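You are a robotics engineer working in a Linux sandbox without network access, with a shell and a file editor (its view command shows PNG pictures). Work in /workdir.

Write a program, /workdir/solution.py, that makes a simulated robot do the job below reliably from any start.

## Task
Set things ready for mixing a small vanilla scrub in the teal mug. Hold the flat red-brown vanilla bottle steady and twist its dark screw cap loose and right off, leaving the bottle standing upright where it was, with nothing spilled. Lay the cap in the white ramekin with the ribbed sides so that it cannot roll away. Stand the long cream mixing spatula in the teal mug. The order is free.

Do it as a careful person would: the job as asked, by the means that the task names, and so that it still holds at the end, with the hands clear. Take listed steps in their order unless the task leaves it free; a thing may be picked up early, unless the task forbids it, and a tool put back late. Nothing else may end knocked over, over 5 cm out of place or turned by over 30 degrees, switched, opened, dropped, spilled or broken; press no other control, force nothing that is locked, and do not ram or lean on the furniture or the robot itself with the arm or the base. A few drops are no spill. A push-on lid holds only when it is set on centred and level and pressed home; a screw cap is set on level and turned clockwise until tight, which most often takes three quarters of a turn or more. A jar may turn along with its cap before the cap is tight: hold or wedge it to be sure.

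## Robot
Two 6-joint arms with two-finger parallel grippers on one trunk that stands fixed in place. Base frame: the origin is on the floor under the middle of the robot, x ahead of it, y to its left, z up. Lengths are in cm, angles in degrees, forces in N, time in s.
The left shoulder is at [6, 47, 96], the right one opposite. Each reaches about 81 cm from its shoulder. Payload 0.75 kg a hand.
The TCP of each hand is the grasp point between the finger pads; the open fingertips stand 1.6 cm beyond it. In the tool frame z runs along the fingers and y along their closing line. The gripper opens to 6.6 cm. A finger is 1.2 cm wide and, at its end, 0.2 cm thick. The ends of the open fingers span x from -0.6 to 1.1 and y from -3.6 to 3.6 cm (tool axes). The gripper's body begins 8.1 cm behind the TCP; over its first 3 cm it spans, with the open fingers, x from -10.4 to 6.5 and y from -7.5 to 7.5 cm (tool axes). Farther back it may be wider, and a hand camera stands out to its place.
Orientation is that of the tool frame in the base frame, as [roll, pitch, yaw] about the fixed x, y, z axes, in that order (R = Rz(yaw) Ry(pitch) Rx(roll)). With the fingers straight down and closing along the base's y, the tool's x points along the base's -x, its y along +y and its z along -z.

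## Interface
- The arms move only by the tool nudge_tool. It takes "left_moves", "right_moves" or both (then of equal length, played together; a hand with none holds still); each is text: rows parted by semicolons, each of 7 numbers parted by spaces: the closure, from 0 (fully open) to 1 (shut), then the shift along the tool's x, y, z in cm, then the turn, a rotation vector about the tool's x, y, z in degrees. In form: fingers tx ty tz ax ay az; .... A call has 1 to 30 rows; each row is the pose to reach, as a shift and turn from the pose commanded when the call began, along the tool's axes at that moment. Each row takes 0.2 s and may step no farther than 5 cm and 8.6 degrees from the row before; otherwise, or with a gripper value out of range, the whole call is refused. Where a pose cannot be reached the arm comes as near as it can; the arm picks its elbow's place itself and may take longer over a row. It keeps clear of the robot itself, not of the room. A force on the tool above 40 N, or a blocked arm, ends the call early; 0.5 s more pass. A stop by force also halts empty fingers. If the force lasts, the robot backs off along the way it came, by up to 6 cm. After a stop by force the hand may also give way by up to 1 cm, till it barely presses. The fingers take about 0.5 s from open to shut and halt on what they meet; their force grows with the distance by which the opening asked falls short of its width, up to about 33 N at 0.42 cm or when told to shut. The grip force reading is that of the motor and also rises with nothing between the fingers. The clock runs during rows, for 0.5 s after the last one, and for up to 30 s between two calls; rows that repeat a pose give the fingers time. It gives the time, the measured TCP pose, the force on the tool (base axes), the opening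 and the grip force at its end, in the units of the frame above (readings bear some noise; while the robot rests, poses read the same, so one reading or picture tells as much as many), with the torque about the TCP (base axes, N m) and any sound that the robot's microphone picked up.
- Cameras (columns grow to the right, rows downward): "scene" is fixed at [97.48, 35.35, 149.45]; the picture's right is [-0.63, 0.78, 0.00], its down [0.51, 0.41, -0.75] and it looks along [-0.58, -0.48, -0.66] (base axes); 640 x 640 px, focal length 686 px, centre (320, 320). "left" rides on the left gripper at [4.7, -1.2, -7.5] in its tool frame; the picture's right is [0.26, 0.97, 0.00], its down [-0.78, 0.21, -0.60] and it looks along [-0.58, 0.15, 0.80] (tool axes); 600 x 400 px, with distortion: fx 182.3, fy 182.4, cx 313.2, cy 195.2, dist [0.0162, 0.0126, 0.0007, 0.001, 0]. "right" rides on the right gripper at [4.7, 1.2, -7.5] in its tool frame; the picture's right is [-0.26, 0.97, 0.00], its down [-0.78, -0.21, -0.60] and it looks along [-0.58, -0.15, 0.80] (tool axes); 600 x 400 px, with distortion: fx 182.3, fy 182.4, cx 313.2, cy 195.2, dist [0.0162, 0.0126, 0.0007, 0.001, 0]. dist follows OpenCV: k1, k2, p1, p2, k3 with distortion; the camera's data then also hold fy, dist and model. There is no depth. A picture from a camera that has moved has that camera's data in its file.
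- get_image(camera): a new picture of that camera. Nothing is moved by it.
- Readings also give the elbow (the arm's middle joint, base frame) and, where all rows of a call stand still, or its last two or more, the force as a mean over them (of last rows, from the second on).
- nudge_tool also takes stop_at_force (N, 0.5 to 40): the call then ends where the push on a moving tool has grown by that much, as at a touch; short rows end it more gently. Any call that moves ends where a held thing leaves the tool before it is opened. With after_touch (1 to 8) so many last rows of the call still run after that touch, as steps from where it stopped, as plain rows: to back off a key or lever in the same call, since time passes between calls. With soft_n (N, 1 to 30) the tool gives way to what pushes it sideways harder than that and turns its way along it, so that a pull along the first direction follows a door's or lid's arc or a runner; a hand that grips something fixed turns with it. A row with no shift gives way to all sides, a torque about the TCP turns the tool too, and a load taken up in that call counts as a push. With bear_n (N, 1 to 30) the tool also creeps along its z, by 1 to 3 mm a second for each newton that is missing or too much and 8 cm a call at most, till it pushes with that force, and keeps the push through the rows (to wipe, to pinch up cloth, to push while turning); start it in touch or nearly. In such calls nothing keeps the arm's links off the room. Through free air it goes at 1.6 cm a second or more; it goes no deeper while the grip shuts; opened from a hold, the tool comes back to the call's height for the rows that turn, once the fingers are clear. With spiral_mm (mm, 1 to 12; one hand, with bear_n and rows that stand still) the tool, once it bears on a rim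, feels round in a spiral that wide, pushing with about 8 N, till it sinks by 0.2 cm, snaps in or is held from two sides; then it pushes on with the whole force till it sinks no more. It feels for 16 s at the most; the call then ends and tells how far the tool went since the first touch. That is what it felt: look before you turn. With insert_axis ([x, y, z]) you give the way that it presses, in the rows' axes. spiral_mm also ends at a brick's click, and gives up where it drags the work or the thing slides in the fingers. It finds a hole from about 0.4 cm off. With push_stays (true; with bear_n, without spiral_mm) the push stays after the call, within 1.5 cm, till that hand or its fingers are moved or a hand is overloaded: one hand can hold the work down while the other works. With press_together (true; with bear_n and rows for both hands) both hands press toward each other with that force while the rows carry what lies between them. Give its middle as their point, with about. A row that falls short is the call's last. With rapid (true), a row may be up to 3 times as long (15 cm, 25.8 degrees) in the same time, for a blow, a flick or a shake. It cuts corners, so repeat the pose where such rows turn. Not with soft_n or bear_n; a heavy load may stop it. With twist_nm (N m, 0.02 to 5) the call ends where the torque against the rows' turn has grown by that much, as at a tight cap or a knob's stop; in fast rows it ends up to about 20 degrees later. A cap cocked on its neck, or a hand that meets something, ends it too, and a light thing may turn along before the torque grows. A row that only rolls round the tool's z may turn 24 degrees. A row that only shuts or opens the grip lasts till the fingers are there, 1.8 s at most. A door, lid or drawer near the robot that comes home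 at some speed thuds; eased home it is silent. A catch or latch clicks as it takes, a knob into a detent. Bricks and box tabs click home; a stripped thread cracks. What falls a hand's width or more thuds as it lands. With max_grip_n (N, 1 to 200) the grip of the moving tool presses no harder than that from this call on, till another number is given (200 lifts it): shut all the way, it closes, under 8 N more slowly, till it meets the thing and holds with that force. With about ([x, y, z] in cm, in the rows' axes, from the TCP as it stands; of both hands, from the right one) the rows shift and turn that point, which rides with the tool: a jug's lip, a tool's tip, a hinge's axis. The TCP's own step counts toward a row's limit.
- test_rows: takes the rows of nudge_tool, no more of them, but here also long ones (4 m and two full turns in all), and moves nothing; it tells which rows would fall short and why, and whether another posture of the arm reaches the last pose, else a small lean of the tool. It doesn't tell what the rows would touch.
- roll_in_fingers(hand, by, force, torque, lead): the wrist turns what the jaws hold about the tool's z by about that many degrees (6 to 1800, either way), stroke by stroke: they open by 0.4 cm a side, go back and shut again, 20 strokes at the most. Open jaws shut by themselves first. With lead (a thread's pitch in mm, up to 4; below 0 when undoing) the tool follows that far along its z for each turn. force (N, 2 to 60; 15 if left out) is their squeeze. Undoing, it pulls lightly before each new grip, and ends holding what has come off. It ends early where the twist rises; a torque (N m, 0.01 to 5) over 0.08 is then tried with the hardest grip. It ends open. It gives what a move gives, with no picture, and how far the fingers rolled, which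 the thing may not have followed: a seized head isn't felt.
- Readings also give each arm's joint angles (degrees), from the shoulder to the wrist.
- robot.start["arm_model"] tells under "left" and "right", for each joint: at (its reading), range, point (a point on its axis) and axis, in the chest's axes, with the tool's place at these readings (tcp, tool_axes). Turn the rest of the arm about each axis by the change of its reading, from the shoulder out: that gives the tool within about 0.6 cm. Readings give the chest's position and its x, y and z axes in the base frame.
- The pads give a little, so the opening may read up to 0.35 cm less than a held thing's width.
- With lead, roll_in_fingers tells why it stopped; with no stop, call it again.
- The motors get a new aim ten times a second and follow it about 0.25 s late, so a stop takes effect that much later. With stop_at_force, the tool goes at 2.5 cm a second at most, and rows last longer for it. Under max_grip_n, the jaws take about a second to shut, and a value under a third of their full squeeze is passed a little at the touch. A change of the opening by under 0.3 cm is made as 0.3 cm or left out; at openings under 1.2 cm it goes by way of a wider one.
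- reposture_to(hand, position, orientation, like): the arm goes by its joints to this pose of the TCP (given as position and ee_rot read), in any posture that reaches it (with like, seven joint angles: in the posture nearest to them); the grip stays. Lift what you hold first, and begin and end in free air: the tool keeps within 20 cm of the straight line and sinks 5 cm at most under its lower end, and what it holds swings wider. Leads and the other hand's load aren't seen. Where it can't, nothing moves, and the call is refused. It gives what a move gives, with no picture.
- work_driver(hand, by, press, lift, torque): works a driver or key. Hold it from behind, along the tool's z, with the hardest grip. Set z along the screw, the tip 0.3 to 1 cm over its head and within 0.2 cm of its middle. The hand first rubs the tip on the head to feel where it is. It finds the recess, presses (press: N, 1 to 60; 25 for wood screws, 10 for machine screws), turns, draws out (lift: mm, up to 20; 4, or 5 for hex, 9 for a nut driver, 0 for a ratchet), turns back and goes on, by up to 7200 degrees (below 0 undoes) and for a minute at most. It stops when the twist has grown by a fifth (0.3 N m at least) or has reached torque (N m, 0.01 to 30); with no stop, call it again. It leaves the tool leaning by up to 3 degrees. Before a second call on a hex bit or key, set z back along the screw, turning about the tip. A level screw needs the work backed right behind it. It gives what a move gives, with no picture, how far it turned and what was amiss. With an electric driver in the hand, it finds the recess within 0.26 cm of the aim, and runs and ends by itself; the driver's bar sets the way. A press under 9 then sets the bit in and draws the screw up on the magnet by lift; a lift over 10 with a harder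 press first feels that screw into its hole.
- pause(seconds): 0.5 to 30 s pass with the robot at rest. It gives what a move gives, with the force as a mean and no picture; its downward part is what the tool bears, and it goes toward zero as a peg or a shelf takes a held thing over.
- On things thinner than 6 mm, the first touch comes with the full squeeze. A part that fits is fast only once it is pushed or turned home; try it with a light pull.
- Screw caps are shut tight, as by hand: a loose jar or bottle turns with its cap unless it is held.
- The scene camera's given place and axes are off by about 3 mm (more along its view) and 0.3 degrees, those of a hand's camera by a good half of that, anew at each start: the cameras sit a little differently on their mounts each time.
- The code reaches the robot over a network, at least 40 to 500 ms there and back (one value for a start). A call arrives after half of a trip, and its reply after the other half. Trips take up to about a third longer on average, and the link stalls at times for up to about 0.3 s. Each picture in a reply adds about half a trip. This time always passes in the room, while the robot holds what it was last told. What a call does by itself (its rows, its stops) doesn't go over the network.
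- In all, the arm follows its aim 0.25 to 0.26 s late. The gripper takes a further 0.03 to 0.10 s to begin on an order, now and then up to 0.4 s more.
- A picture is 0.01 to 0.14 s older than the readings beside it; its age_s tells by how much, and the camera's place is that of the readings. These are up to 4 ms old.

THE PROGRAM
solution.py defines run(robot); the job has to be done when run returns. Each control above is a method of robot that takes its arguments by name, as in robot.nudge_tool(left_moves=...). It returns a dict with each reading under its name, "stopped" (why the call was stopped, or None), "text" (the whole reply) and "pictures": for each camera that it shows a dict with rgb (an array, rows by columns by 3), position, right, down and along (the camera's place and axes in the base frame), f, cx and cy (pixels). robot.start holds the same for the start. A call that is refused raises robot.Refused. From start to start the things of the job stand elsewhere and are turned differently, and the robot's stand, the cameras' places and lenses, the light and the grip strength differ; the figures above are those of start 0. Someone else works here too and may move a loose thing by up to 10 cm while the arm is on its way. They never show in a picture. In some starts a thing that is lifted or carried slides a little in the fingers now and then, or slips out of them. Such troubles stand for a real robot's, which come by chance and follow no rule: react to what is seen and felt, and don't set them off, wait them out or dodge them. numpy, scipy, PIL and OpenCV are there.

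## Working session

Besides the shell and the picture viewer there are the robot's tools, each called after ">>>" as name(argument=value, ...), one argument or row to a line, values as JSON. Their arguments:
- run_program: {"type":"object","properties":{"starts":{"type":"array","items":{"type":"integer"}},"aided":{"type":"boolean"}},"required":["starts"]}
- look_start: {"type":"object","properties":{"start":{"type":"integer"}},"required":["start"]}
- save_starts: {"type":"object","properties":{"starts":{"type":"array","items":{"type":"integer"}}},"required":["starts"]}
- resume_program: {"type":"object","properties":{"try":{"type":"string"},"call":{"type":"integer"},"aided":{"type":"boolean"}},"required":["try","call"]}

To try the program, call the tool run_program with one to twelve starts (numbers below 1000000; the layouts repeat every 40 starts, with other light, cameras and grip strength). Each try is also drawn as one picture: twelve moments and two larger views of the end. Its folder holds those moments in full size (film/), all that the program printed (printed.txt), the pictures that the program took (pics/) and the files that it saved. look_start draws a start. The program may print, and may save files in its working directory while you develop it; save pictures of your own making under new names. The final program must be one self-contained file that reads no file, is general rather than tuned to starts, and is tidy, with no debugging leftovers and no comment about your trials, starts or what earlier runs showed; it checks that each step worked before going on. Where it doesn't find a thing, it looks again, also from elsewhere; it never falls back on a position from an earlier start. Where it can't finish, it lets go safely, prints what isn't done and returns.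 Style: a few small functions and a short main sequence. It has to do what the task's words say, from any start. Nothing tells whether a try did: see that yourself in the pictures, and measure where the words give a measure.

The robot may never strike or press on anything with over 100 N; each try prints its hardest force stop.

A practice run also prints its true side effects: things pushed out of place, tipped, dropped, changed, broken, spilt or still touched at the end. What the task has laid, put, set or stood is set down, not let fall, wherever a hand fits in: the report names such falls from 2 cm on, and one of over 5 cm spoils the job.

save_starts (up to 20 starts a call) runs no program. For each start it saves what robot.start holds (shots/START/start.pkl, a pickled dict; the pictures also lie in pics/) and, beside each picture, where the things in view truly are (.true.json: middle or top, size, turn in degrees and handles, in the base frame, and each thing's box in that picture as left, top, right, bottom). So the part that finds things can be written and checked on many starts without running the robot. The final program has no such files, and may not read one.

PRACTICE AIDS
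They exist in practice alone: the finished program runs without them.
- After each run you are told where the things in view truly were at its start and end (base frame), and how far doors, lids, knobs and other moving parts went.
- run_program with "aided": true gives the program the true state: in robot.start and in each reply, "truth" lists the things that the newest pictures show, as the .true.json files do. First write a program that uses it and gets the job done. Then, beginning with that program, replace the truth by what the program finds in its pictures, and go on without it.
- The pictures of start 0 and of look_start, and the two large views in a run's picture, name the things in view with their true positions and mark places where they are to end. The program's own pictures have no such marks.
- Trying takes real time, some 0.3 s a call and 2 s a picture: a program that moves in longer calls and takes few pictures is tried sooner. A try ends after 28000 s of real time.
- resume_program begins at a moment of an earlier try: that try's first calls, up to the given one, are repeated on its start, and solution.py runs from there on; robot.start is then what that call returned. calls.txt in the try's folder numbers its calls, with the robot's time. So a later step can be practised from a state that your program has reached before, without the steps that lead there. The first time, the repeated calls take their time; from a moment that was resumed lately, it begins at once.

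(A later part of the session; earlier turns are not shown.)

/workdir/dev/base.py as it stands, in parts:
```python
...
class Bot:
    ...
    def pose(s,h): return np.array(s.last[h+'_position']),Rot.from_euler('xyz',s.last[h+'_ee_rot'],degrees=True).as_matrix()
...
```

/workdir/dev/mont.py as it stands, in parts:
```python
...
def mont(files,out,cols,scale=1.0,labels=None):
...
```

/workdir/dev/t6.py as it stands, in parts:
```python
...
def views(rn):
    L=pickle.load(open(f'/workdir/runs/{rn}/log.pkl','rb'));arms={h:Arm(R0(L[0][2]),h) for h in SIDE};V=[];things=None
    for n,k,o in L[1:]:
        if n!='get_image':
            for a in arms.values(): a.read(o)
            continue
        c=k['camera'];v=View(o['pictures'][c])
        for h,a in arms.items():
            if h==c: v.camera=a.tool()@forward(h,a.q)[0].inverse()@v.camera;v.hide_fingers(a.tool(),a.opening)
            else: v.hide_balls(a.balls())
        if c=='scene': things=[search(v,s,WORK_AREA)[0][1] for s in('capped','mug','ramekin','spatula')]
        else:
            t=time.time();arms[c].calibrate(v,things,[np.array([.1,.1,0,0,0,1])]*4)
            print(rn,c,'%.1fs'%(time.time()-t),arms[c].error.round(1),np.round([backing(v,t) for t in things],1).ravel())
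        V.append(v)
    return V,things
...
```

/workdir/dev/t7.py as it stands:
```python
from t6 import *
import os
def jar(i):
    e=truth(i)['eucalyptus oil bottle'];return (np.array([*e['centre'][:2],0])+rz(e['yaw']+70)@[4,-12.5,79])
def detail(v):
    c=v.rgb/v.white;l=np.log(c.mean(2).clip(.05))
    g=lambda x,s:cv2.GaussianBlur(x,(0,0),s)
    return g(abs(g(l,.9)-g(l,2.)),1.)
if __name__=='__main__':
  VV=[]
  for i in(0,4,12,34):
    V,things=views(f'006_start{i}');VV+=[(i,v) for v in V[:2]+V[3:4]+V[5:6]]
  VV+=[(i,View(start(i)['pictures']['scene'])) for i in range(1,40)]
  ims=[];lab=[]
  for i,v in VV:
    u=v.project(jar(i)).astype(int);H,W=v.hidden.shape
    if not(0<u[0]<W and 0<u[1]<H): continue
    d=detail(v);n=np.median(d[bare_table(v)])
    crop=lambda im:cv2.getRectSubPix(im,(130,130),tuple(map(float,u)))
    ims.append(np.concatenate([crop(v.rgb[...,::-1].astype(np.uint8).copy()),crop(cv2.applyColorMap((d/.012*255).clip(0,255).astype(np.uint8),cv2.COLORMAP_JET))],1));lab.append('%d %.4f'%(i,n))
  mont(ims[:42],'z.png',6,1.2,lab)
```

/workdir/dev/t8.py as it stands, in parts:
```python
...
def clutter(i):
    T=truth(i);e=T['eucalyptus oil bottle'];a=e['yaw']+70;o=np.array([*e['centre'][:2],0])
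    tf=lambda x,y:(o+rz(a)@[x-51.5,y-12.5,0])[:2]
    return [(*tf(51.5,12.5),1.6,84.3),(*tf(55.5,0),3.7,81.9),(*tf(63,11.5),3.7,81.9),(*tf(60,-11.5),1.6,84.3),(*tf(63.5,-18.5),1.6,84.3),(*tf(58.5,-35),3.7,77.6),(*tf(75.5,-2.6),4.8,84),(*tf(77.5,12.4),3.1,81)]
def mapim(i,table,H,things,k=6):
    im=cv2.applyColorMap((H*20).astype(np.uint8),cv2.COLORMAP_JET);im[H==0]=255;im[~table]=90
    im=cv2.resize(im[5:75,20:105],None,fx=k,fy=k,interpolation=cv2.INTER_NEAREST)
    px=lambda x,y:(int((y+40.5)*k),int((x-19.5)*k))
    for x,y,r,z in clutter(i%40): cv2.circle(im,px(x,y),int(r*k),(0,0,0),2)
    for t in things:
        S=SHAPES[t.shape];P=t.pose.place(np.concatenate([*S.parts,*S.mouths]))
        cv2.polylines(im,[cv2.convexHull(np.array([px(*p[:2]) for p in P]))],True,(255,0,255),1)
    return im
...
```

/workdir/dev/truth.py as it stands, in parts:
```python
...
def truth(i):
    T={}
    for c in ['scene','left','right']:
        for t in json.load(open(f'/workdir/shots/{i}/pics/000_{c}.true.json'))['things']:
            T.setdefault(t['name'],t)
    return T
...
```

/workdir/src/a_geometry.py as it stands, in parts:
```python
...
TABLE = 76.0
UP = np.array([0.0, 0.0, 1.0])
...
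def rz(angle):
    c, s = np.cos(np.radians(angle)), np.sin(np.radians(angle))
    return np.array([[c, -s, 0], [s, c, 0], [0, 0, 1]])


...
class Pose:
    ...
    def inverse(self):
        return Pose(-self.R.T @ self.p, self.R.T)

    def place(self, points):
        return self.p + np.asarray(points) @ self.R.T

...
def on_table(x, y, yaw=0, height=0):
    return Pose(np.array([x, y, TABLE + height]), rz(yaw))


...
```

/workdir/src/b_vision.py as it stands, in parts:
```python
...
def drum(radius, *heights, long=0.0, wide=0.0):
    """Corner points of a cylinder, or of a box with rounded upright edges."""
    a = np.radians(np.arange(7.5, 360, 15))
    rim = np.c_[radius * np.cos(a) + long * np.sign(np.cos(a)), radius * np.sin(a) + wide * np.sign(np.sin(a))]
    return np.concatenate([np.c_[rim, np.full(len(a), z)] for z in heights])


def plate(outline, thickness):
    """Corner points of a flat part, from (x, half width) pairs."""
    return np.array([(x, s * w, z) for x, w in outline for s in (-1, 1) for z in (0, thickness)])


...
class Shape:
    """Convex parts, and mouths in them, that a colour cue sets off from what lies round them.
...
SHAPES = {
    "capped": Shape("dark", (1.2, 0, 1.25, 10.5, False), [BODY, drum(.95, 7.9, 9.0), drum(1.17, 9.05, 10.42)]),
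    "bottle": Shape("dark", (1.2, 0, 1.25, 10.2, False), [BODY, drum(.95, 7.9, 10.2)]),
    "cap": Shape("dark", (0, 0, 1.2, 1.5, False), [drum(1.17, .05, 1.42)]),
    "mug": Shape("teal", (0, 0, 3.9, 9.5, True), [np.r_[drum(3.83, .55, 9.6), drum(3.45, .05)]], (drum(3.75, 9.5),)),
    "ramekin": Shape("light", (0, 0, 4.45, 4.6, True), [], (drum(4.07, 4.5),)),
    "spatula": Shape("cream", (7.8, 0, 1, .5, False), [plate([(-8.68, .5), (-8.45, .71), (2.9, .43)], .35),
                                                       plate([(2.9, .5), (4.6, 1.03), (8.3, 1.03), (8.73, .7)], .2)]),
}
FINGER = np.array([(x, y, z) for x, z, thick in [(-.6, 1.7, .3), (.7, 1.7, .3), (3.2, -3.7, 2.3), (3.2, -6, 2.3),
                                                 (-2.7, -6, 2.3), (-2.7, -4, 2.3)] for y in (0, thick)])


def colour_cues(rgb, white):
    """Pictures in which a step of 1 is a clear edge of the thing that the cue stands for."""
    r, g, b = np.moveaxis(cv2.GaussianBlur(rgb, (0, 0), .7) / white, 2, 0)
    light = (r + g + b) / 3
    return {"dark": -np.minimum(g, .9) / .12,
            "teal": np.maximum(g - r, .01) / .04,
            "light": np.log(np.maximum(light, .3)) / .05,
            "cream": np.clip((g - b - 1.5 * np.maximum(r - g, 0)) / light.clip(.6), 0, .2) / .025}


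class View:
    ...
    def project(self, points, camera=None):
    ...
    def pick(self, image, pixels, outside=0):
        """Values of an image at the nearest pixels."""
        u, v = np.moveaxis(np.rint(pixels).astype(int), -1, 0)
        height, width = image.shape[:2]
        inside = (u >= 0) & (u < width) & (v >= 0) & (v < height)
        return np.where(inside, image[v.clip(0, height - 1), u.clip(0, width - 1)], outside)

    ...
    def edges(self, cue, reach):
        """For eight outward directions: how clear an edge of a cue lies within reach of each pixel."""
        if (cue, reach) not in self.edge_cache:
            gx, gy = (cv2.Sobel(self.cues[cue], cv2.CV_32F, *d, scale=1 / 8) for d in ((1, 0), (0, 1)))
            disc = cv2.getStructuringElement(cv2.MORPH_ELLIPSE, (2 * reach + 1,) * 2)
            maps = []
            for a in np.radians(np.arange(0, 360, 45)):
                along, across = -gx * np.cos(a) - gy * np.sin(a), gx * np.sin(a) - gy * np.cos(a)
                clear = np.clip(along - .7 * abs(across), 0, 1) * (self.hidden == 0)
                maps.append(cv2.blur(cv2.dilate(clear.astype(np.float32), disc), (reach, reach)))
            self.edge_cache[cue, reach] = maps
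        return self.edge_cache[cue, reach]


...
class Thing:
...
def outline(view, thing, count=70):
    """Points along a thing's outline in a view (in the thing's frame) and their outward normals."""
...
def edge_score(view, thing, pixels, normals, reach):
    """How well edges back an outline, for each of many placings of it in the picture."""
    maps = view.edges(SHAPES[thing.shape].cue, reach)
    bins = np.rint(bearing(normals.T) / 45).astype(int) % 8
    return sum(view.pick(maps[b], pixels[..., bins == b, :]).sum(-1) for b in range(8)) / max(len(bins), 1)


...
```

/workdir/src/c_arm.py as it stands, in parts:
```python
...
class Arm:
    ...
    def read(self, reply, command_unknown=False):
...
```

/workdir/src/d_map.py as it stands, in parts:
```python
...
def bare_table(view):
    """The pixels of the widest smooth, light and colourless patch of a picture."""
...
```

>>> run_program(
  starts=[2,4,9,10,15,23,34,6],
)

```text
start 2: the program ran to its end; ended at 17 s after 18 calls; force stops 0; side effects: none; picture: runs/007_start2/film.png
truly, at the start (base frame, cm): vanilla extract bottle middle [50.8, 7.8, 81.1], turned -131.0 degrees; vanilla cap middle [50.8, 7.8, 85.8], turned -131.0 degrees; table ramekin top [30.1, 12.9, 76.8], turned -4.0 degrees; mixing spatula middle [50.6, 19.2, 76.2], turned 148.0 degrees; mug middle [51.4, -6.1, 80.7], turned 17.0 degrees; ramekin middle [30.1, 12.9, 78.3], turned -4.0 degrees; lid middle [48.8, 31.1, 83.4], turned -25.0 degrees; eucalyptus oil bottle middle [48.8, 31.1, 80.0], turned -25.0 degrees; gift jar lid middle [60.5, 25.1, 81.1], turned -45.0 degrees; small gift jar middle [60.5, 25.1, 78.8], turned -45.0 degrees; gift jar lid middle [57.6, 38.5, 81.1], turned -5.0 degrees
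truly, at the end (base frame, cm): vanilla extract bottle middle [50.8, 7.8, 81.1], turned -131.0 degrees; vanilla cap middle [50.8, 7.8, 85.8], turned -131.0 degrees; table ramekin top [30.1, 12.9, 76.8], turned -4.0 degrees; mixing spatula middle [50.6, 19.2, 76.2], turned 148.0 degrees; mug middle [51.4, -6.1, 80.7], turned 17.0 degrees; lid middle [48.8, 31.1, 83.4], turned -25.0 degrees; ramekin middle [30.1, 12.9, 78.3], turned -4.0 degrees; eucalyptus oil bottle middle [48.8, 31.1, 80.0], turned -25.0 degrees; gift jar lid middle [57.6, 38.5, 81.1], turned -5.0 degrees; gift jar lid middle [60.5, 25.1, 81.1], turned -45.0 degrees

start 4: the program ran to its end; ended at 16 s after 17 calls; force stops 0; side effects: none; picture: runs/007_start4/film.png
truly, at the start (base frame, cm): vanilla extract bottle middle [58.7, 13.9, 81.1], turned -105.0 degrees; vanilla cap middle [58.7, 13.9, 85.8], turned -105.0 degrees; table ramekin top [38.3, 7.4, 76.8], turned -160.0 degrees; mixing spatula middle [48.8, 23.2, 76.2], turned -143.0 degrees; mug middle [61.9, -7.0, 80.7], turned 88.0 degrees; ramekin middle [38.3, 7.4, 78.3], turned -160.0 degrees; lid middle [48.8, 31.1, 83.4], turned -25.0 degrees; eucalyptus oil bottle middle [48.8, 31.1, 80.0], turned -25.0 degrees; gift jar lid middle [60.5, 25.1, 81.1], turned -45.0 degrees
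truly, at the end (base frame, cm): vanilla extract bottle middle [58.7, 13.9, 81.1], turned -105.0 degrees; vanilla cap middle [58.7, 13.9, 85.8], turned -105.0 degrees; mixing spatula middle [48.8, 23.2, 76.2], turned -143.0 degrees; mug middle [61.9, -7.0, 80.7], turned 88.0 degrees; lid middle [48.8, 31.1, 83.4], turned -25.0 degrees; eucalyptus oil bottle middle [48.8, 31.1, 80.0], turned -25.0 degrees; ramekin middle [38.3, 7.4, 78.3], turned -160.0 degrees

start 9: the program ran to its end; ended at 15 s after 18 calls; force stops 0; side effects: none; picture: runs/007_start9/film.png
truly, at the start (base frame, cm): vanilla extract bottle middle [57.1, 7.0, 81.1], turned -9.0 degrees; vanilla cap middle [57.1, 7.0, 85.8], turned -9.0 degrees; table ramekin top [42.8, 1.5, 76.8], turned 105.0 degrees; mixing spatula middle [52.1, 16.8, 76.2], turned 45.0 degrees; mug middle [52.5, -16.7, 80.7], turned 180.0 degrees; lid middle [48.8, 24.0, 83.4], turned -25.0 degrees; ramekin middle [42.8, 1.5, 78.3], turned 105.0 degrees; eucalyptus oil bottle middle [48.8, 24.0, 80.0], turned -25.0 degrees; gift jar lid middle [60.5, 18.0, 81.1], turned -45.0 degrees; gift jar lid middle [57.6, 31.5, 81.1], turned -5.0 degrees
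truly, at the end (base frame, cm): vanilla extract bottle middle [57.1, 7.0, 81.1], turned -9.0 degrees; vanilla cap middle [57.1, 7.0, 85.8], turned -9.0 degrees; table ramekin top [42.8, 1.5, 76.8], turned 105.0 degrees; mixing spatula middle [52.1, 16.8, 76.2], turned 45.0 degrees; mug middle [52.5, -16.7, 80.7], turned 180.0 degrees; lid middle [48.8, 24.0, 83.4], turned -25.0 degrees; eucalyptus oil bottle middle [48.8, 24.0, 80.0], turned -25.0 degrees; gift jar lid middle [57.6, 31.5, 81.1], turned -5.0 degrees
truly, parts that move: dial turns from 0 (shut) to 355 (open) degrees: 0 at the start, 0 to 0 on the way, 0 at the end

start 10: the program ran to its end; ended at 24 s after 18 calls; force stops 0; side effects: none; picture: runs/007_start10/film.png
truly, at the start (base frame, cm): vanilla extract bottle middle [46.8, -27.0, 81.1], turned 90.0 degrees; vanilla cap middle [46.8, -27.0, 85.8], turned 90.0 degrees; table ramekin top [34.2, -15.2, 76.8], turned -156.0 degrees; mixing spatula middle [53.7, -20.0, 76.2], turned 0.0 degrees; mug middle [46.5, -42.0, 80.7], turned 34.0 degrees; ramekin middle [34.2, -15.2, 78.3], turned -156.0 degrees; lid middle [56.5, -12.5, 83.4], turned -70.0 degrees; eucalyptus oil bottle middle [56.5, -12.5, 80.0], turned -70.0 degrees; gift jar lid middle [60.5, -25.0, 81.1], turned -90.0 degrees; lid middle [65.0, -36.5, 83.4], turned -105.0 degrees; small gift jar middle [60.5, -25.0, 78.8], turned -90.0 degrees; tea tree oil bottle middle [65.0, -36.5, 80.0], turned -105.0 degrees
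truly, at the end (base frame, cm): vanilla extract bottle middle [46.8, -27.0, 81.1], turned 90.0 degrees; vanilla cap middle [46.8, -27.0, 85.8], turned 90.0 degrees; table ramekin top [34.2, -15.2, 76.8], turned -156.0 degrees; mixing spatula middle [53.7, -20.0, 76.2], turned 0.0 degrees; mug middle [46.5, -42.0, 80.7], turned 34.0 degrees; ramekin middle [34.2, -15.2, 78.3], turned -156.0 degrees; lid middle [56.5, -12.5, 83.4], turned -70.0 degrees; gift jar lid middle [60.5, -25.0, 81.1], turned -90.0 degrees
truly, parts that move: dial turns from 0 (shut) to 355 (open) degrees: 0 at the start, 0 to 0 on the way, 0 at the end

start 15: the program ran to its end; ended at 19 s after 18 calls; force stops 0; side effects: none; picture: runs/007_start15/film.png
truly, at the start (base frame, cm): vanilla extract bottle middle [52.3, 3.3, 81.1], turned -31.0 degrees; vanilla cap middle [52.3, 3.3, 85.8], turned -31.0 degrees; table ramekin top [37.7, 11.8, 76.8], turned -96.0 degrees; mixing spatula middle [51.1, 13.2, 76.2], turned -51.0 degrees; mug middle [56.0, -16.0, 80.7], turned -165.0 degrees; lid middle [48.8, 24.0, 83.4], turned -25.0 degrees; eucalyptus oil bottle middle [48.8, 24.0, 80.0], turned -25.0 degrees; ramekin middle [37.7, 11.8, 78.3], turned -96.0 degrees; gift jar lid middle [57.6, 31.5, 81.1], turned -5.0 degrees; gift jar lid middle [60.5, 18.0, 81.1], turned -45.0 degrees; small gift jar middle [57.6, 31.5, 78.8], turned -5.0 degrees; small gift jar middle [60.5, 18.0, 78.8], turned -45.0 degrees; lid middle [71.8, 13.1, 83.4], turned -60.0 degrees; dial middle [67.2, 42.4, 80.8], turned to 0.0 degrees (shut 0.0, open 355.0); tea tree oil bottle middle [71.8, 13.1, 80.0], turned -60.0 degrees
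truly, at the end (base frame, cm): vanilla extract bottle middle [52.3, 3.3, 81.1], turned -31.0 degrees; vanilla cap middle [52.3, 3.3, 85.8], turned -31.0 degrees; table ramekin top [37.7, 11.8, 76.8], turned -96.0 degrees; mixing spatula middle [51.1, 13.2, 76.2], turned -51.0 degrees; mug middle [56.0, -16.0, 80.7], turned -165.0 degrees; lid middle [48.8, 24.0, 83.4], turned -25.0 degrees; ramekin middle [37.7, 11.8, 78.3], turned -96.0 degrees; eucalyptus oil bottle middle [48.8, 24.0, 80.0], turned -25.0 degrees; gift jar lid middle [57.6, 31.5, 81.1], turned -5.0 degrees
truly, parts that move: dial turns from 0 (shut) to 355 (open) degrees: 0 at the start, 0 to 0 on the way, 0 at the end

start 23: the program ran to its end; ended at 21 s after 17 calls; force stops 0; side effects: none; picture: runs/007_start23/film.png
truly, at the start (base frame, cm): vanilla extract bottle middle [43.6, -4.9, 81.1], turned -41.0 degrees; vanilla cap middle [43.6, -4.9, 85.8], turned -41.0 degrees; table ramekin top [35.1, 2.8, 76.8], turned 121.0 degrees; mixing spatula middle [51.6, 9.5, 76.2], turned 138.0 degrees; mug middle [64.7, -11.5, 80.7], turned 26.0 degrees; ramekin middle [35.1, 2.8, 78.3], turned 121.0 degrees; lid middle [48.8, 24.0, 83.4], turned -25.0 degrees; eucalyptus oil bottle middle [48.8, 24.0, 80.0], turned -25.0 degrees; gift jar lid middle [60.5, 18.0, 81.1], turned -45.0 degrees; small gift jar middle [60.5, 18.0, 78.8], turned -45.0 degrees; gift jar lid middle [57.6, 31.5, 81.1], turned -5.0 degrees; small gift jar middle [57.6, 31.5, 78.8], turned -5.0 degrees; lid middle [71.8, 13.1, 83.4], turned -60.0 degrees
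truly, at the end (base frame, cm): vanilla extract bottle middle [43.6, -4.9, 81.1], turned -41.0 degrees; vanilla cap middle [43.6, -4.9, 85.8], turned -41.0 degrees; mixing spatula middle [51.6, 9.5, 76.2], turned 138.0 degrees; mug middle [64.7, -11.5, 80.7], turned 26.0 degrees; lid middle [48.8, 24.0, 83.4], turned -25.0 degrees; eucalyptus oil bottle middle [48.8, 24.0, 80.0], turned -25.0 degrees; ramekin middle [35.1, 2.8, 78.3], turned 121.0 degrees; gift jar lid middle [57.6, 31.5, 81.1], turned -5.0 degrees
truly, parts that move: dial turns from 0 (shut) to 355 (open) degrees: 0 at the start, 0 to 0 on the way, 0 at the end

start 34: the program ran to its end; ended at 15 s after 17 calls; force stops 0; side effects: none; picture: runs/007_start34/film.png
truly, at the start (base frame, cm): vanilla extract bottle middle [51.8, 5.3, 81.1], turned -19.0 degrees; vanilla cap middle [51.8, 5.3, 85.8], turned -19.0 degrees; table ramekin top [35.9, 1.3, 76.8], turned -96.0 degrees; mixing spatula middle [52.1, 16.8, 76.2], turned 45.0 degrees; mug middle [61.7, -17.8, 80.7], turned -58.0 degrees; ramekin middle [35.9, 1.3, 78.3], turned -96.0 degrees; lid middle [48.8, 24.0, 83.4], turned -25.0 degrees; eucalyptus oil bottle middle [48.8, 24.0, 80.0], turned -25.0 degrees; gift jar lid middle [60.5, 18.0, 81.1], turned -45.0 degrees; gift jar lid middle [57.6, 31.5, 81.1], turned -5.0 degrees; small gift jar middle [60.5, 18.0, 78.8], turned -45.0 degrees; small gift jar middle [57.6, 31.5, 78.8], turned -5.0 degrees
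truly, at the end (base frame, cm): vanilla extract bottle middle [51.8, 5.3, 81.1], turned -19.0 degrees; vanilla cap middle [51.8, 5.3, 85.8], turned -19.0 degrees; table ramekin top [35.9, 1.3, 76.8], turned -96.0 degrees; mixing spatula middle [52.1, 16.8, 76.2], turned 45.0 degrees; mug middle [61.7, -17.8, 80.7], turned -58.0 degrees; lid middle [48.8, 24.0, 83.4], turned -25.0 degrees; eucalyptus oil bottle middle [48.8, 24.0, 80.0], turned -25.0 degrees; ramekin middle [35.9, 1.3, 78.3], turned -96.0 degrees; gift jar lid middle [57.6, 31.5, 81.1], turned -5.0 degrees

start 6: the program ran to its end; ended at 15 s after 17 calls; force stops 0; side effects: none; picture: runs/007_start6/film.png
truly, at the start (base frame, cm): vanilla extract bottle middle [39.7, 0.3, 81.1], turned -85.0 degrees; vanilla cap middle [39.7, 0.3, 85.8], turned -85.0 degrees; table ramekin top [40.1, 15.0, 76.8], turned 29.0 degrees; mixing spatula middle [48.7, 5.0, 76.2], turned 0.0 degrees; mug middle [43.8, -9.2, 80.7], turned 170.0 degrees; ramekin middle [40.1, 15.0, 78.3], turned 29.0 degrees; lid middle [51.5, 12.5, 83.4], turned -70.0 degrees; eucalyptus oil bottle middle [51.5, 12.5, 80.0], turned -70.0 degrees; lid middle [60.0, -11.5, 83.4], turned -105.0 degrees; gift jar lid middle [55.5, 0.0, 81.1], turned -90.0 degrees; tea tree oil bottle middle [60.0, -11.5, 80.0], turned -105.0 degrees; lid middle [63.5, -18.5, 83.4], turned -80.0 degrees; small gift jar middle [55.5, 0.0, 78.8], turned -90.0 degrees; gift jar lid middle [63.0, 11.5, 81.1], turned -50.0 degrees; lavender oil bottle middle [63.5, -18.5, 80.0], turned -80.0 degrees; small gift jar middle [63.0, 11.5, 78.8], turned -50.0 degrees
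truly, at the end (base frame, cm): vanilla extract bottle middle [39.7, 0.3, 81.1], turned -85.0 degrees; vanilla cap middle [39.7, 0.3, 85.8], turned -85.0 degrees; table ramekin top [40.1, 15.0, 76.8], turned 29.0 degrees; mixing spatula middle [48.7, 5.0, 76.2], turned 0.0 degrees; mug middle [43.8, -9.2, 80.7], turned 170.0 degrees; ramekin middle [40.1, 15.0, 78.3], turned 29.0 degrees; lid middle [51.5, 12.5, 83.4], turned -70.0 degrees; eucalyptus oil bottle middle [51.5, 12.5, 80.0], turned -70.0 degrees
truly, parts that move: dial turns from 0 (shut) to 355 (open) degrees: 0 at the start, 0 to 0 on the way, 0 at the end
```

```bash
cd /workdir/dev; python t8.py 007_start{2,4,9,10,15,23,34,6} > t8.txt; grep -E "start(10|34)" t8.txt
```

```text
007_start10 left 0.1s [-0.3  0.   0.   0.   0.6  0.8  0.   0.   0.   0.   0.   0. ] [0.  0.  0.  0.  0.4 1.  0.8 1. ]
007_start10 left 0.1s [-0.4 -0.   0.1  0.3  0.6  0.8  0.1  0.1  0.  -0.1 -0.1  0. ] [0.2 0.9 0.  0.  0.  0.  0.3 0.9]
007_start10 left 0.1s [-0.5 -0.1  0.   0.3  0.7  0.6  0.2  0.1  0.1 -0.  -0.   0.1] [0.5 0.6 0.  0.  0.2 0.8 1.  0.9]
007_start10 right 0.2s [ 0.1  0.1 -0.3 -1.   1.5 -1.6  0.3  0.3  0.1 -0.3  0.2  0.1] [1.  0.8 0.  0.  0.6 0.8 1.  1. ]
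007_start10 right 0.1s [ 0.2  0.1 -0.3 -1.1  1.8 -1.4  0.4  0.5  0.1 -0.1  0.1  0. ] [0.3 0.9 0.  0.  0.  0.  0.9 1. ]
007_start10 right 0.1s [ 0.3  0.1 -0.3 -1.1  1.8 -1.4  0.4  0.5  0.1 -0.1  0.1  0.1] [0.  0.  0.  0.  0.  0.  0.2 1. ]
007_start34 left 0.2s [ 0.8 -0.1 -0.1 -2.3 -0.4 -3.5 -0.1 -0.1  0.   0.1 -0.2 -0.2] [1.  0.9 1.  0.5 1.  0.9 1.  0.4]
007_start34 left 0.1s [ 0.8 -0.1 -0.1 -2.6 -0.6 -3.5 -0.3 -0.   0.   0.4 -0.1 -0.1] [1.  0.8 0.  0.  0.  0.  0.8 0.4]
007_start34 left 0.1s [ 0.9 -0.1 -0.1 -2.7 -0.7 -3.3 -0.4  0.1 -0.   0.3 -0.  -0.1] [0.8 0.8 1.  0.6 0.  0.  0.  0. ]
007_start34 right 0.2s [-0.4 -0.3 -0.3  0.8 -0.4  2.4  0.   0.   0.   0.1  0.  -0.1] [1.  0.9 0.5 0.8 1.  0.8 1.  0.5]
007_start34 right 0.2s [-0.1 -0.3 -0.2  0.5 -0.5  2.7  0.   0.1  0.  -0.1  0.1 -0.2] [0.9 1.  1.  0.5 0.  0.  0.9 0.4]
007_start34 right 0.2s [-0.  -0.2 -0.2  0.5 -0.6  2.8  0.1  0.  -0.  -0.   0.4 -0. ] [1.  0.8 1.  0.5 0.  0.  0.8 0.4]map 0.28115224838256836
map 0.27390217781066895
map 0.27898478507995605
map 0.2722477912902832
map 0.25736379623413086
map 0.2572062015533447
map 0.2621614933013916
map 0.25247979164123535
```

View /workdir/dev/z.png

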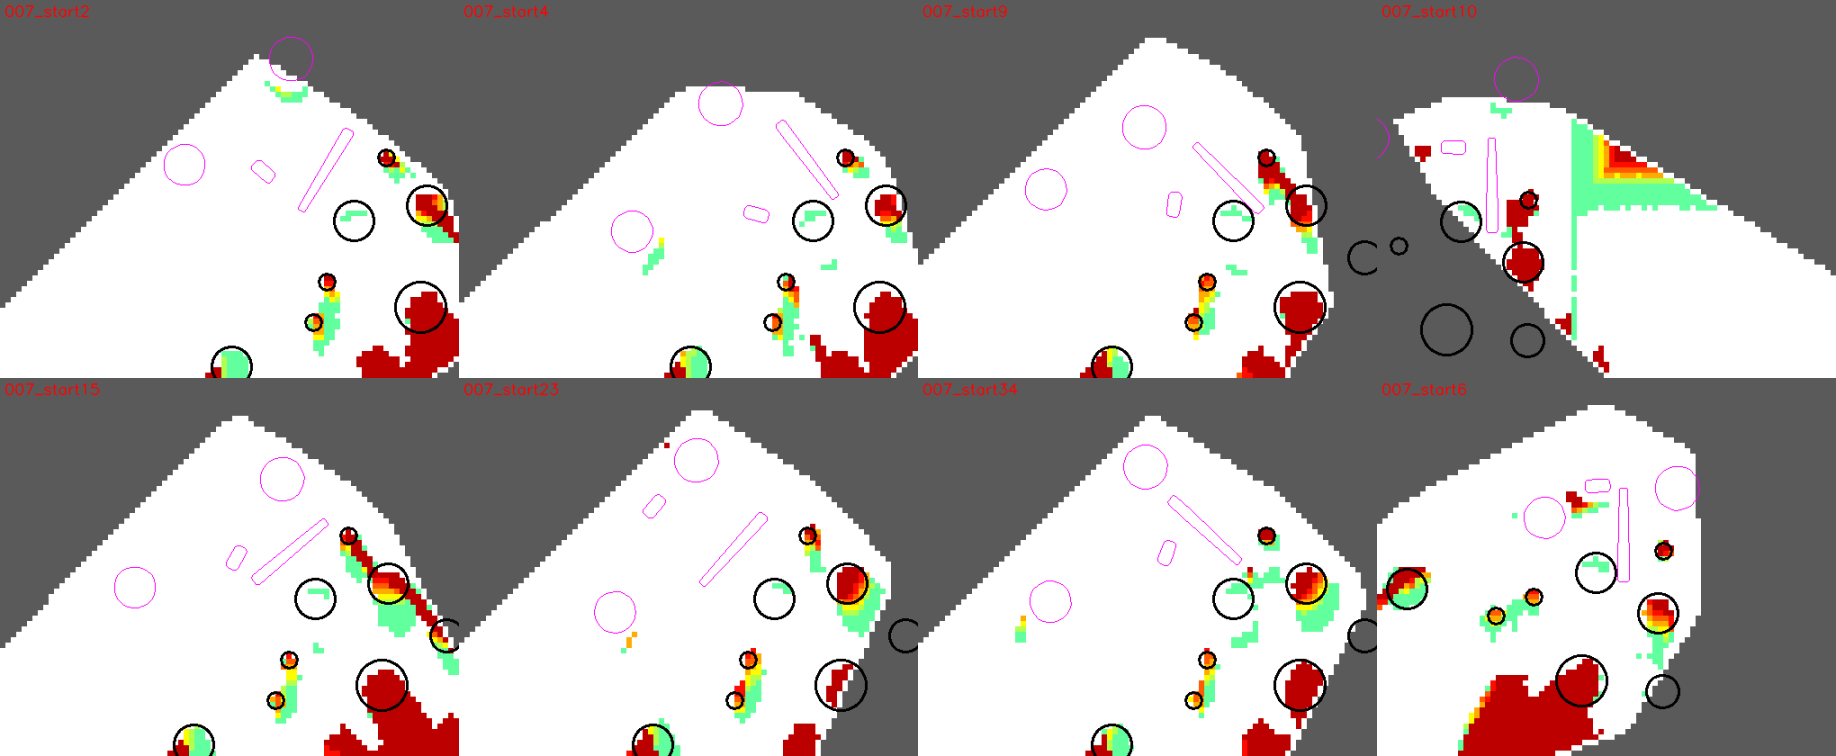

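```bash
cd /workdir/dev; cat > t9.py <<'E'
from t7 import *
ims=[]
for i in(2,9,23,6):
    V,things=views(f'007_start{i}')
    for v in V:
        u=v.project(jar(i)).astype(int);b=bare_table(v);im=v.rgb[...,::-1].astype(np.uint8).copy();im[b]=im[b]*[.8,1,.8]
        ims.append(cv2.getRectSubPix(im,(130,130),tuple(map(float,u))))
mont(ims,'z.png',7,1.8)
E
python t9.py > /dev/null
```

```text
(no output)
```

View /workdir/dev/z.png

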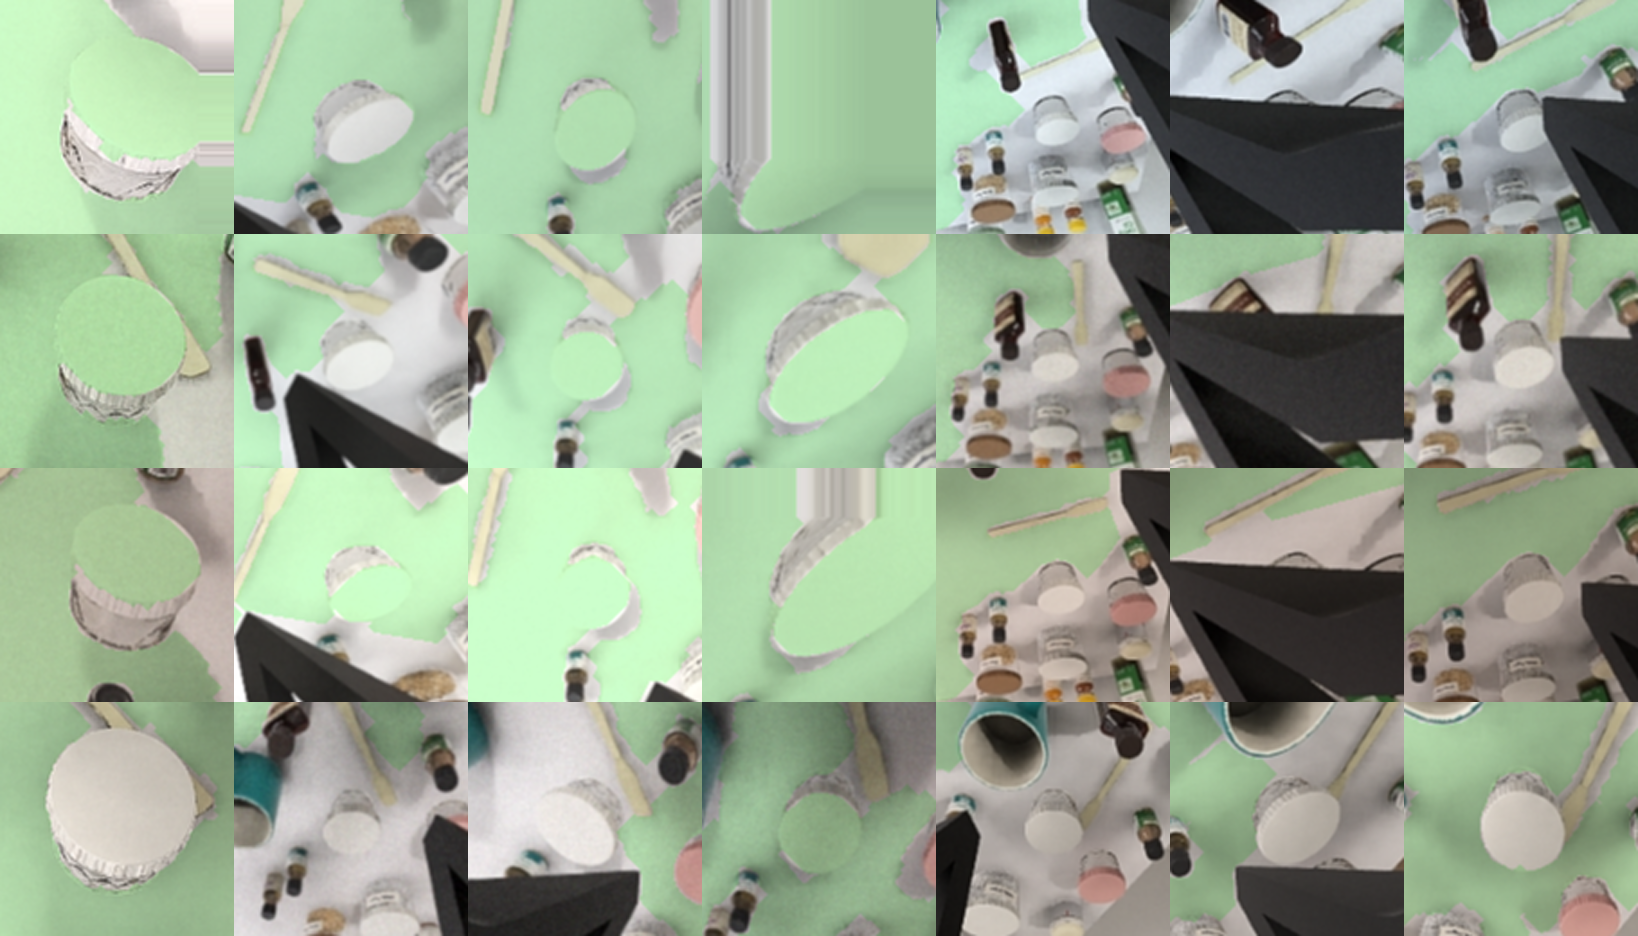

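```bash
cd /workdir; python - <<'E'
s=open('/workdir/src/b_vision.py').read()
s=s.replace('''(8.73, .7)], .2)]),
}''','''(8.73, .7)], .2)]),
    "handle": Shape("teal", (1.4, 0, .7, 8.7, False), [plate([(-1.4, .5), (1.4, .5)], 8)]),
    "jar": Shape("either", (0, 0, 3.7, 5.9, False), [drum(3.1, .1, 4.5)], (drum(3.65, 5.8),)),
    "vial": Shape("either", (0, 0, 1.6, 8.3, False), [drum(1.5, .1, 5.2), drum(1.05, 6.5, 8.25)]),
}''')
s=s.replace('''            "light": np.log(np.maximum(light, .3)) / .05,
''','''            "light": np.log(np.maximum(light, .3)) / .05,
            "either": np.log(np.maximum(g, .1)) / .02,
''')
s=s.replace('''                clear = np.clip(along - .7 * abs(across), 0, 1) * (self.hidden == 0)
''','''                along = abs(along) if cue == "either" else along
                clear = np.clip(along - .7 * abs(across), 0, 1) * (self.hidden == 0)
''')
open('/workdir/src/b_vision.py','w').write(s)
E
cat > src/d_map.py <<'E'
# ---------------------------------------------------------------- the table and what else stands on it

GRID = np.moveaxis(np.mgrid[20:80:1., -55:50:1., TABLE:TABLE + 1][..., 0], 0, -1)


def gap_to(thing, points, filled=False):
    """Distance from points to the bulk of a thing."""
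    long, wide, radius, height, hollow = SHAPES[thing.shape].bulk
    x, y, z = np.moveaxis(thing.pose.inverse().place(points), -1, 0)
    across = np.hypot((abs(x) - long).clip(0), (abs(y) - wide).clip(0)) - radius
    if hollow and not filled:
        across = abs(across + .2) - .2
    above = abs(z - height / 2) - height / 2
    return np.hypot(across.clip(0), above.clip(0)) + np.maximum(across, above).clip(None, 0)


def table_outline(views, things):
    """The convex outline of the smooth, pale surface round the things that two cameras agree on."""
    near = GRID[np.min([gap_to(thing, GRID) for thing in things], 0) < 6]
    bare = {}
    for view in views:
        colour = cv2.GaussianBlur(view.rgb, (0, 0), 1.2) / view.white
        light = colour.mean(2).clip(.05)
        plain = (light > .45) & (np.ptp(colour, axis=2) < .12 * light) & (np.hypot(*np.gradient(np.log(light))) < .015)
        patches, _ = ndimage.label(ndimage.binary_opening(plain & (view.hidden == 0), iterations=3))
        sizes = np.bincount(view.pick(patches, view.project(near)))[1:]
        table = np.isin(patches, 1 + np.flatnonzero(sizes > .08 * len(near)))
        bare[view.name] = bare.get(view.name, False) | view.pick(table, view.project(GRID)).astype(bool)
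    feet = [thing.pose.place(drum(SHAPES[thing.shape].bulk[2], 0)) for thing in things if thing.shape != "spatula"]
    return cv2.convexHull(np.concatenate([GRID[sum(bare.values()) >= 2], *feet])[:, :2].astype(np.float32))


def likeness(views, shape):
    """For each cell of the grid, how well all views back a round shape that stands there."""
    backed, seen = np.zeros((2, *GRID.shape[:2]))
    for view, i, j in itertools.product(views, range(0, GRID.shape[0], 5), range(0, GRID.shape[1], 5)):
        block = np.s_[i:i + 5, j:j + 5]
        thing = Thing(shape, on_table(*GRID[i + 2, j + 2, :2]))
        if view.pick(view.hidden, view.project(thing.pose.p + 3 * UP), 1) == 0:
            points, normals = outline(view, thing, 40)
            pixels = view.project(points + GRID[block][..., None, :])
            backed[block] += edge_score(view, thing, pixels, normals, 3)
            seen[block] += (view.pick(view.hidden, pixels, 1) == 0).mean(-1)
    return backed / (seen + .5)


def find_clutter(views, things):
    """The jars and small bottles that stand about."""
    found = []
    for shape, least in (("jar", .5), ("vial", .5)):
        scores = likeness(views, shape)
        for cell in sorted(map(tuple, np.argwhere(scores > least)), key=lambda cell: -scores[cell]):
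            if all(gap_to(thing, GRID[cell], True) > SHAPES[shape].bulk[2] - .5 for thing in things + found):
                found.append(Thing(shape, on_table(*GRID[cell][:2])))
                found[-1].score = scores[cell]
    return found


def handle_of(mug, views):
    """The mug's handle: on the side where all views show teal."""
    bow = np.array([(5.5, 0, 2.6), (6.9, 0, 4), (7.2, 0, 5.5), (6.9, 0, 7), (5.5, 0, 8)])
    yaw = max(range(0, 360, 5), key=lambda yaw: sum(
        view.pick(view.cues["teal"], view.project(mug.pose.p + bow @ rz(yaw).T)).clip(0, 1.5).sum() for view in views))
    return Thing("handle", Pose(mug.pose.p + 5.7 * rz(yaw)[:, 0], rz(yaw)))
E
cd dev; sed -i "s/v=View(o\['pictures'\]\[c\])/v=View(o['pictures'][c]);v.name=c/" t6.py
python - <<'E'
s=open('t8.py').read()
s=s[:s.index('def mapim')]+'''def mapim(i,table,found,things,k=6):
    im=np.full((70*k,90*k,3),120,np.uint8)
    px=lambda x,y:(int((y+50)*k),int((x-15)*k))
    cv2.fillConvexPoly(im,np.array([px(*p[0]) for p in table]),(255,255,255))
    for x,y,r,z in clutter(i%40): cv2.circle(im,px(x,y),int(r*k),(0,0,0),2)
    cv2.circle(im,px(*truth(i%40)['mug']['handles'][0][:2]),3,(0,0,0),-1)
    for t in things+found:
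        S=SHAPES[t.shape];P=t.pose.place(np.concatenate([*S.parts,*S.mouths]))
        cv2.polylines(im,[cv2.convexHull(np.array([px(*p[:2]) for p in P]))],True,(255,0,255) if t.shape not in('jar','vial') else (0,0,255),1)
        if hasattr(t,'score'): cv2.putText(im,'%.2f'%t.score,px(*t.pose.p[:2]),0,.45,(255,0,0),1)
    return im
if __name__=='__main__':
    ims=[]
    for rn in sys.argv[1:]:
        V,things=views(rn);t=time.time();table=table_outline(V,things);things+=[handle_of(things[1],V)];F=find_clutter(V,things);print('map',time.time()-t,file=sys.stderr)
        ims.append(mapim(int(rn.split('start')[1]),table,F,things))
    mont(ims,'z.png',4,.9,sys.argv[1:])
'''
open('t8.py','w').write(s)
E
python t8.py 007_start{2,4,9,10,15,23,34,6} 006_start{0,4,12,34} > t8.txt
```

```text
map 4.336328506469727
map 5.042875051498413
map 6.213149070739746
map 3.9037842750549316
map 6.623745918273926
map 5.1786110401153564
map 5.0060412883758545
map 4.517634630203247
map 5.418726682662964
map 5.0982887744903564
map 7.585050582885742
map 5.343808650970459
```

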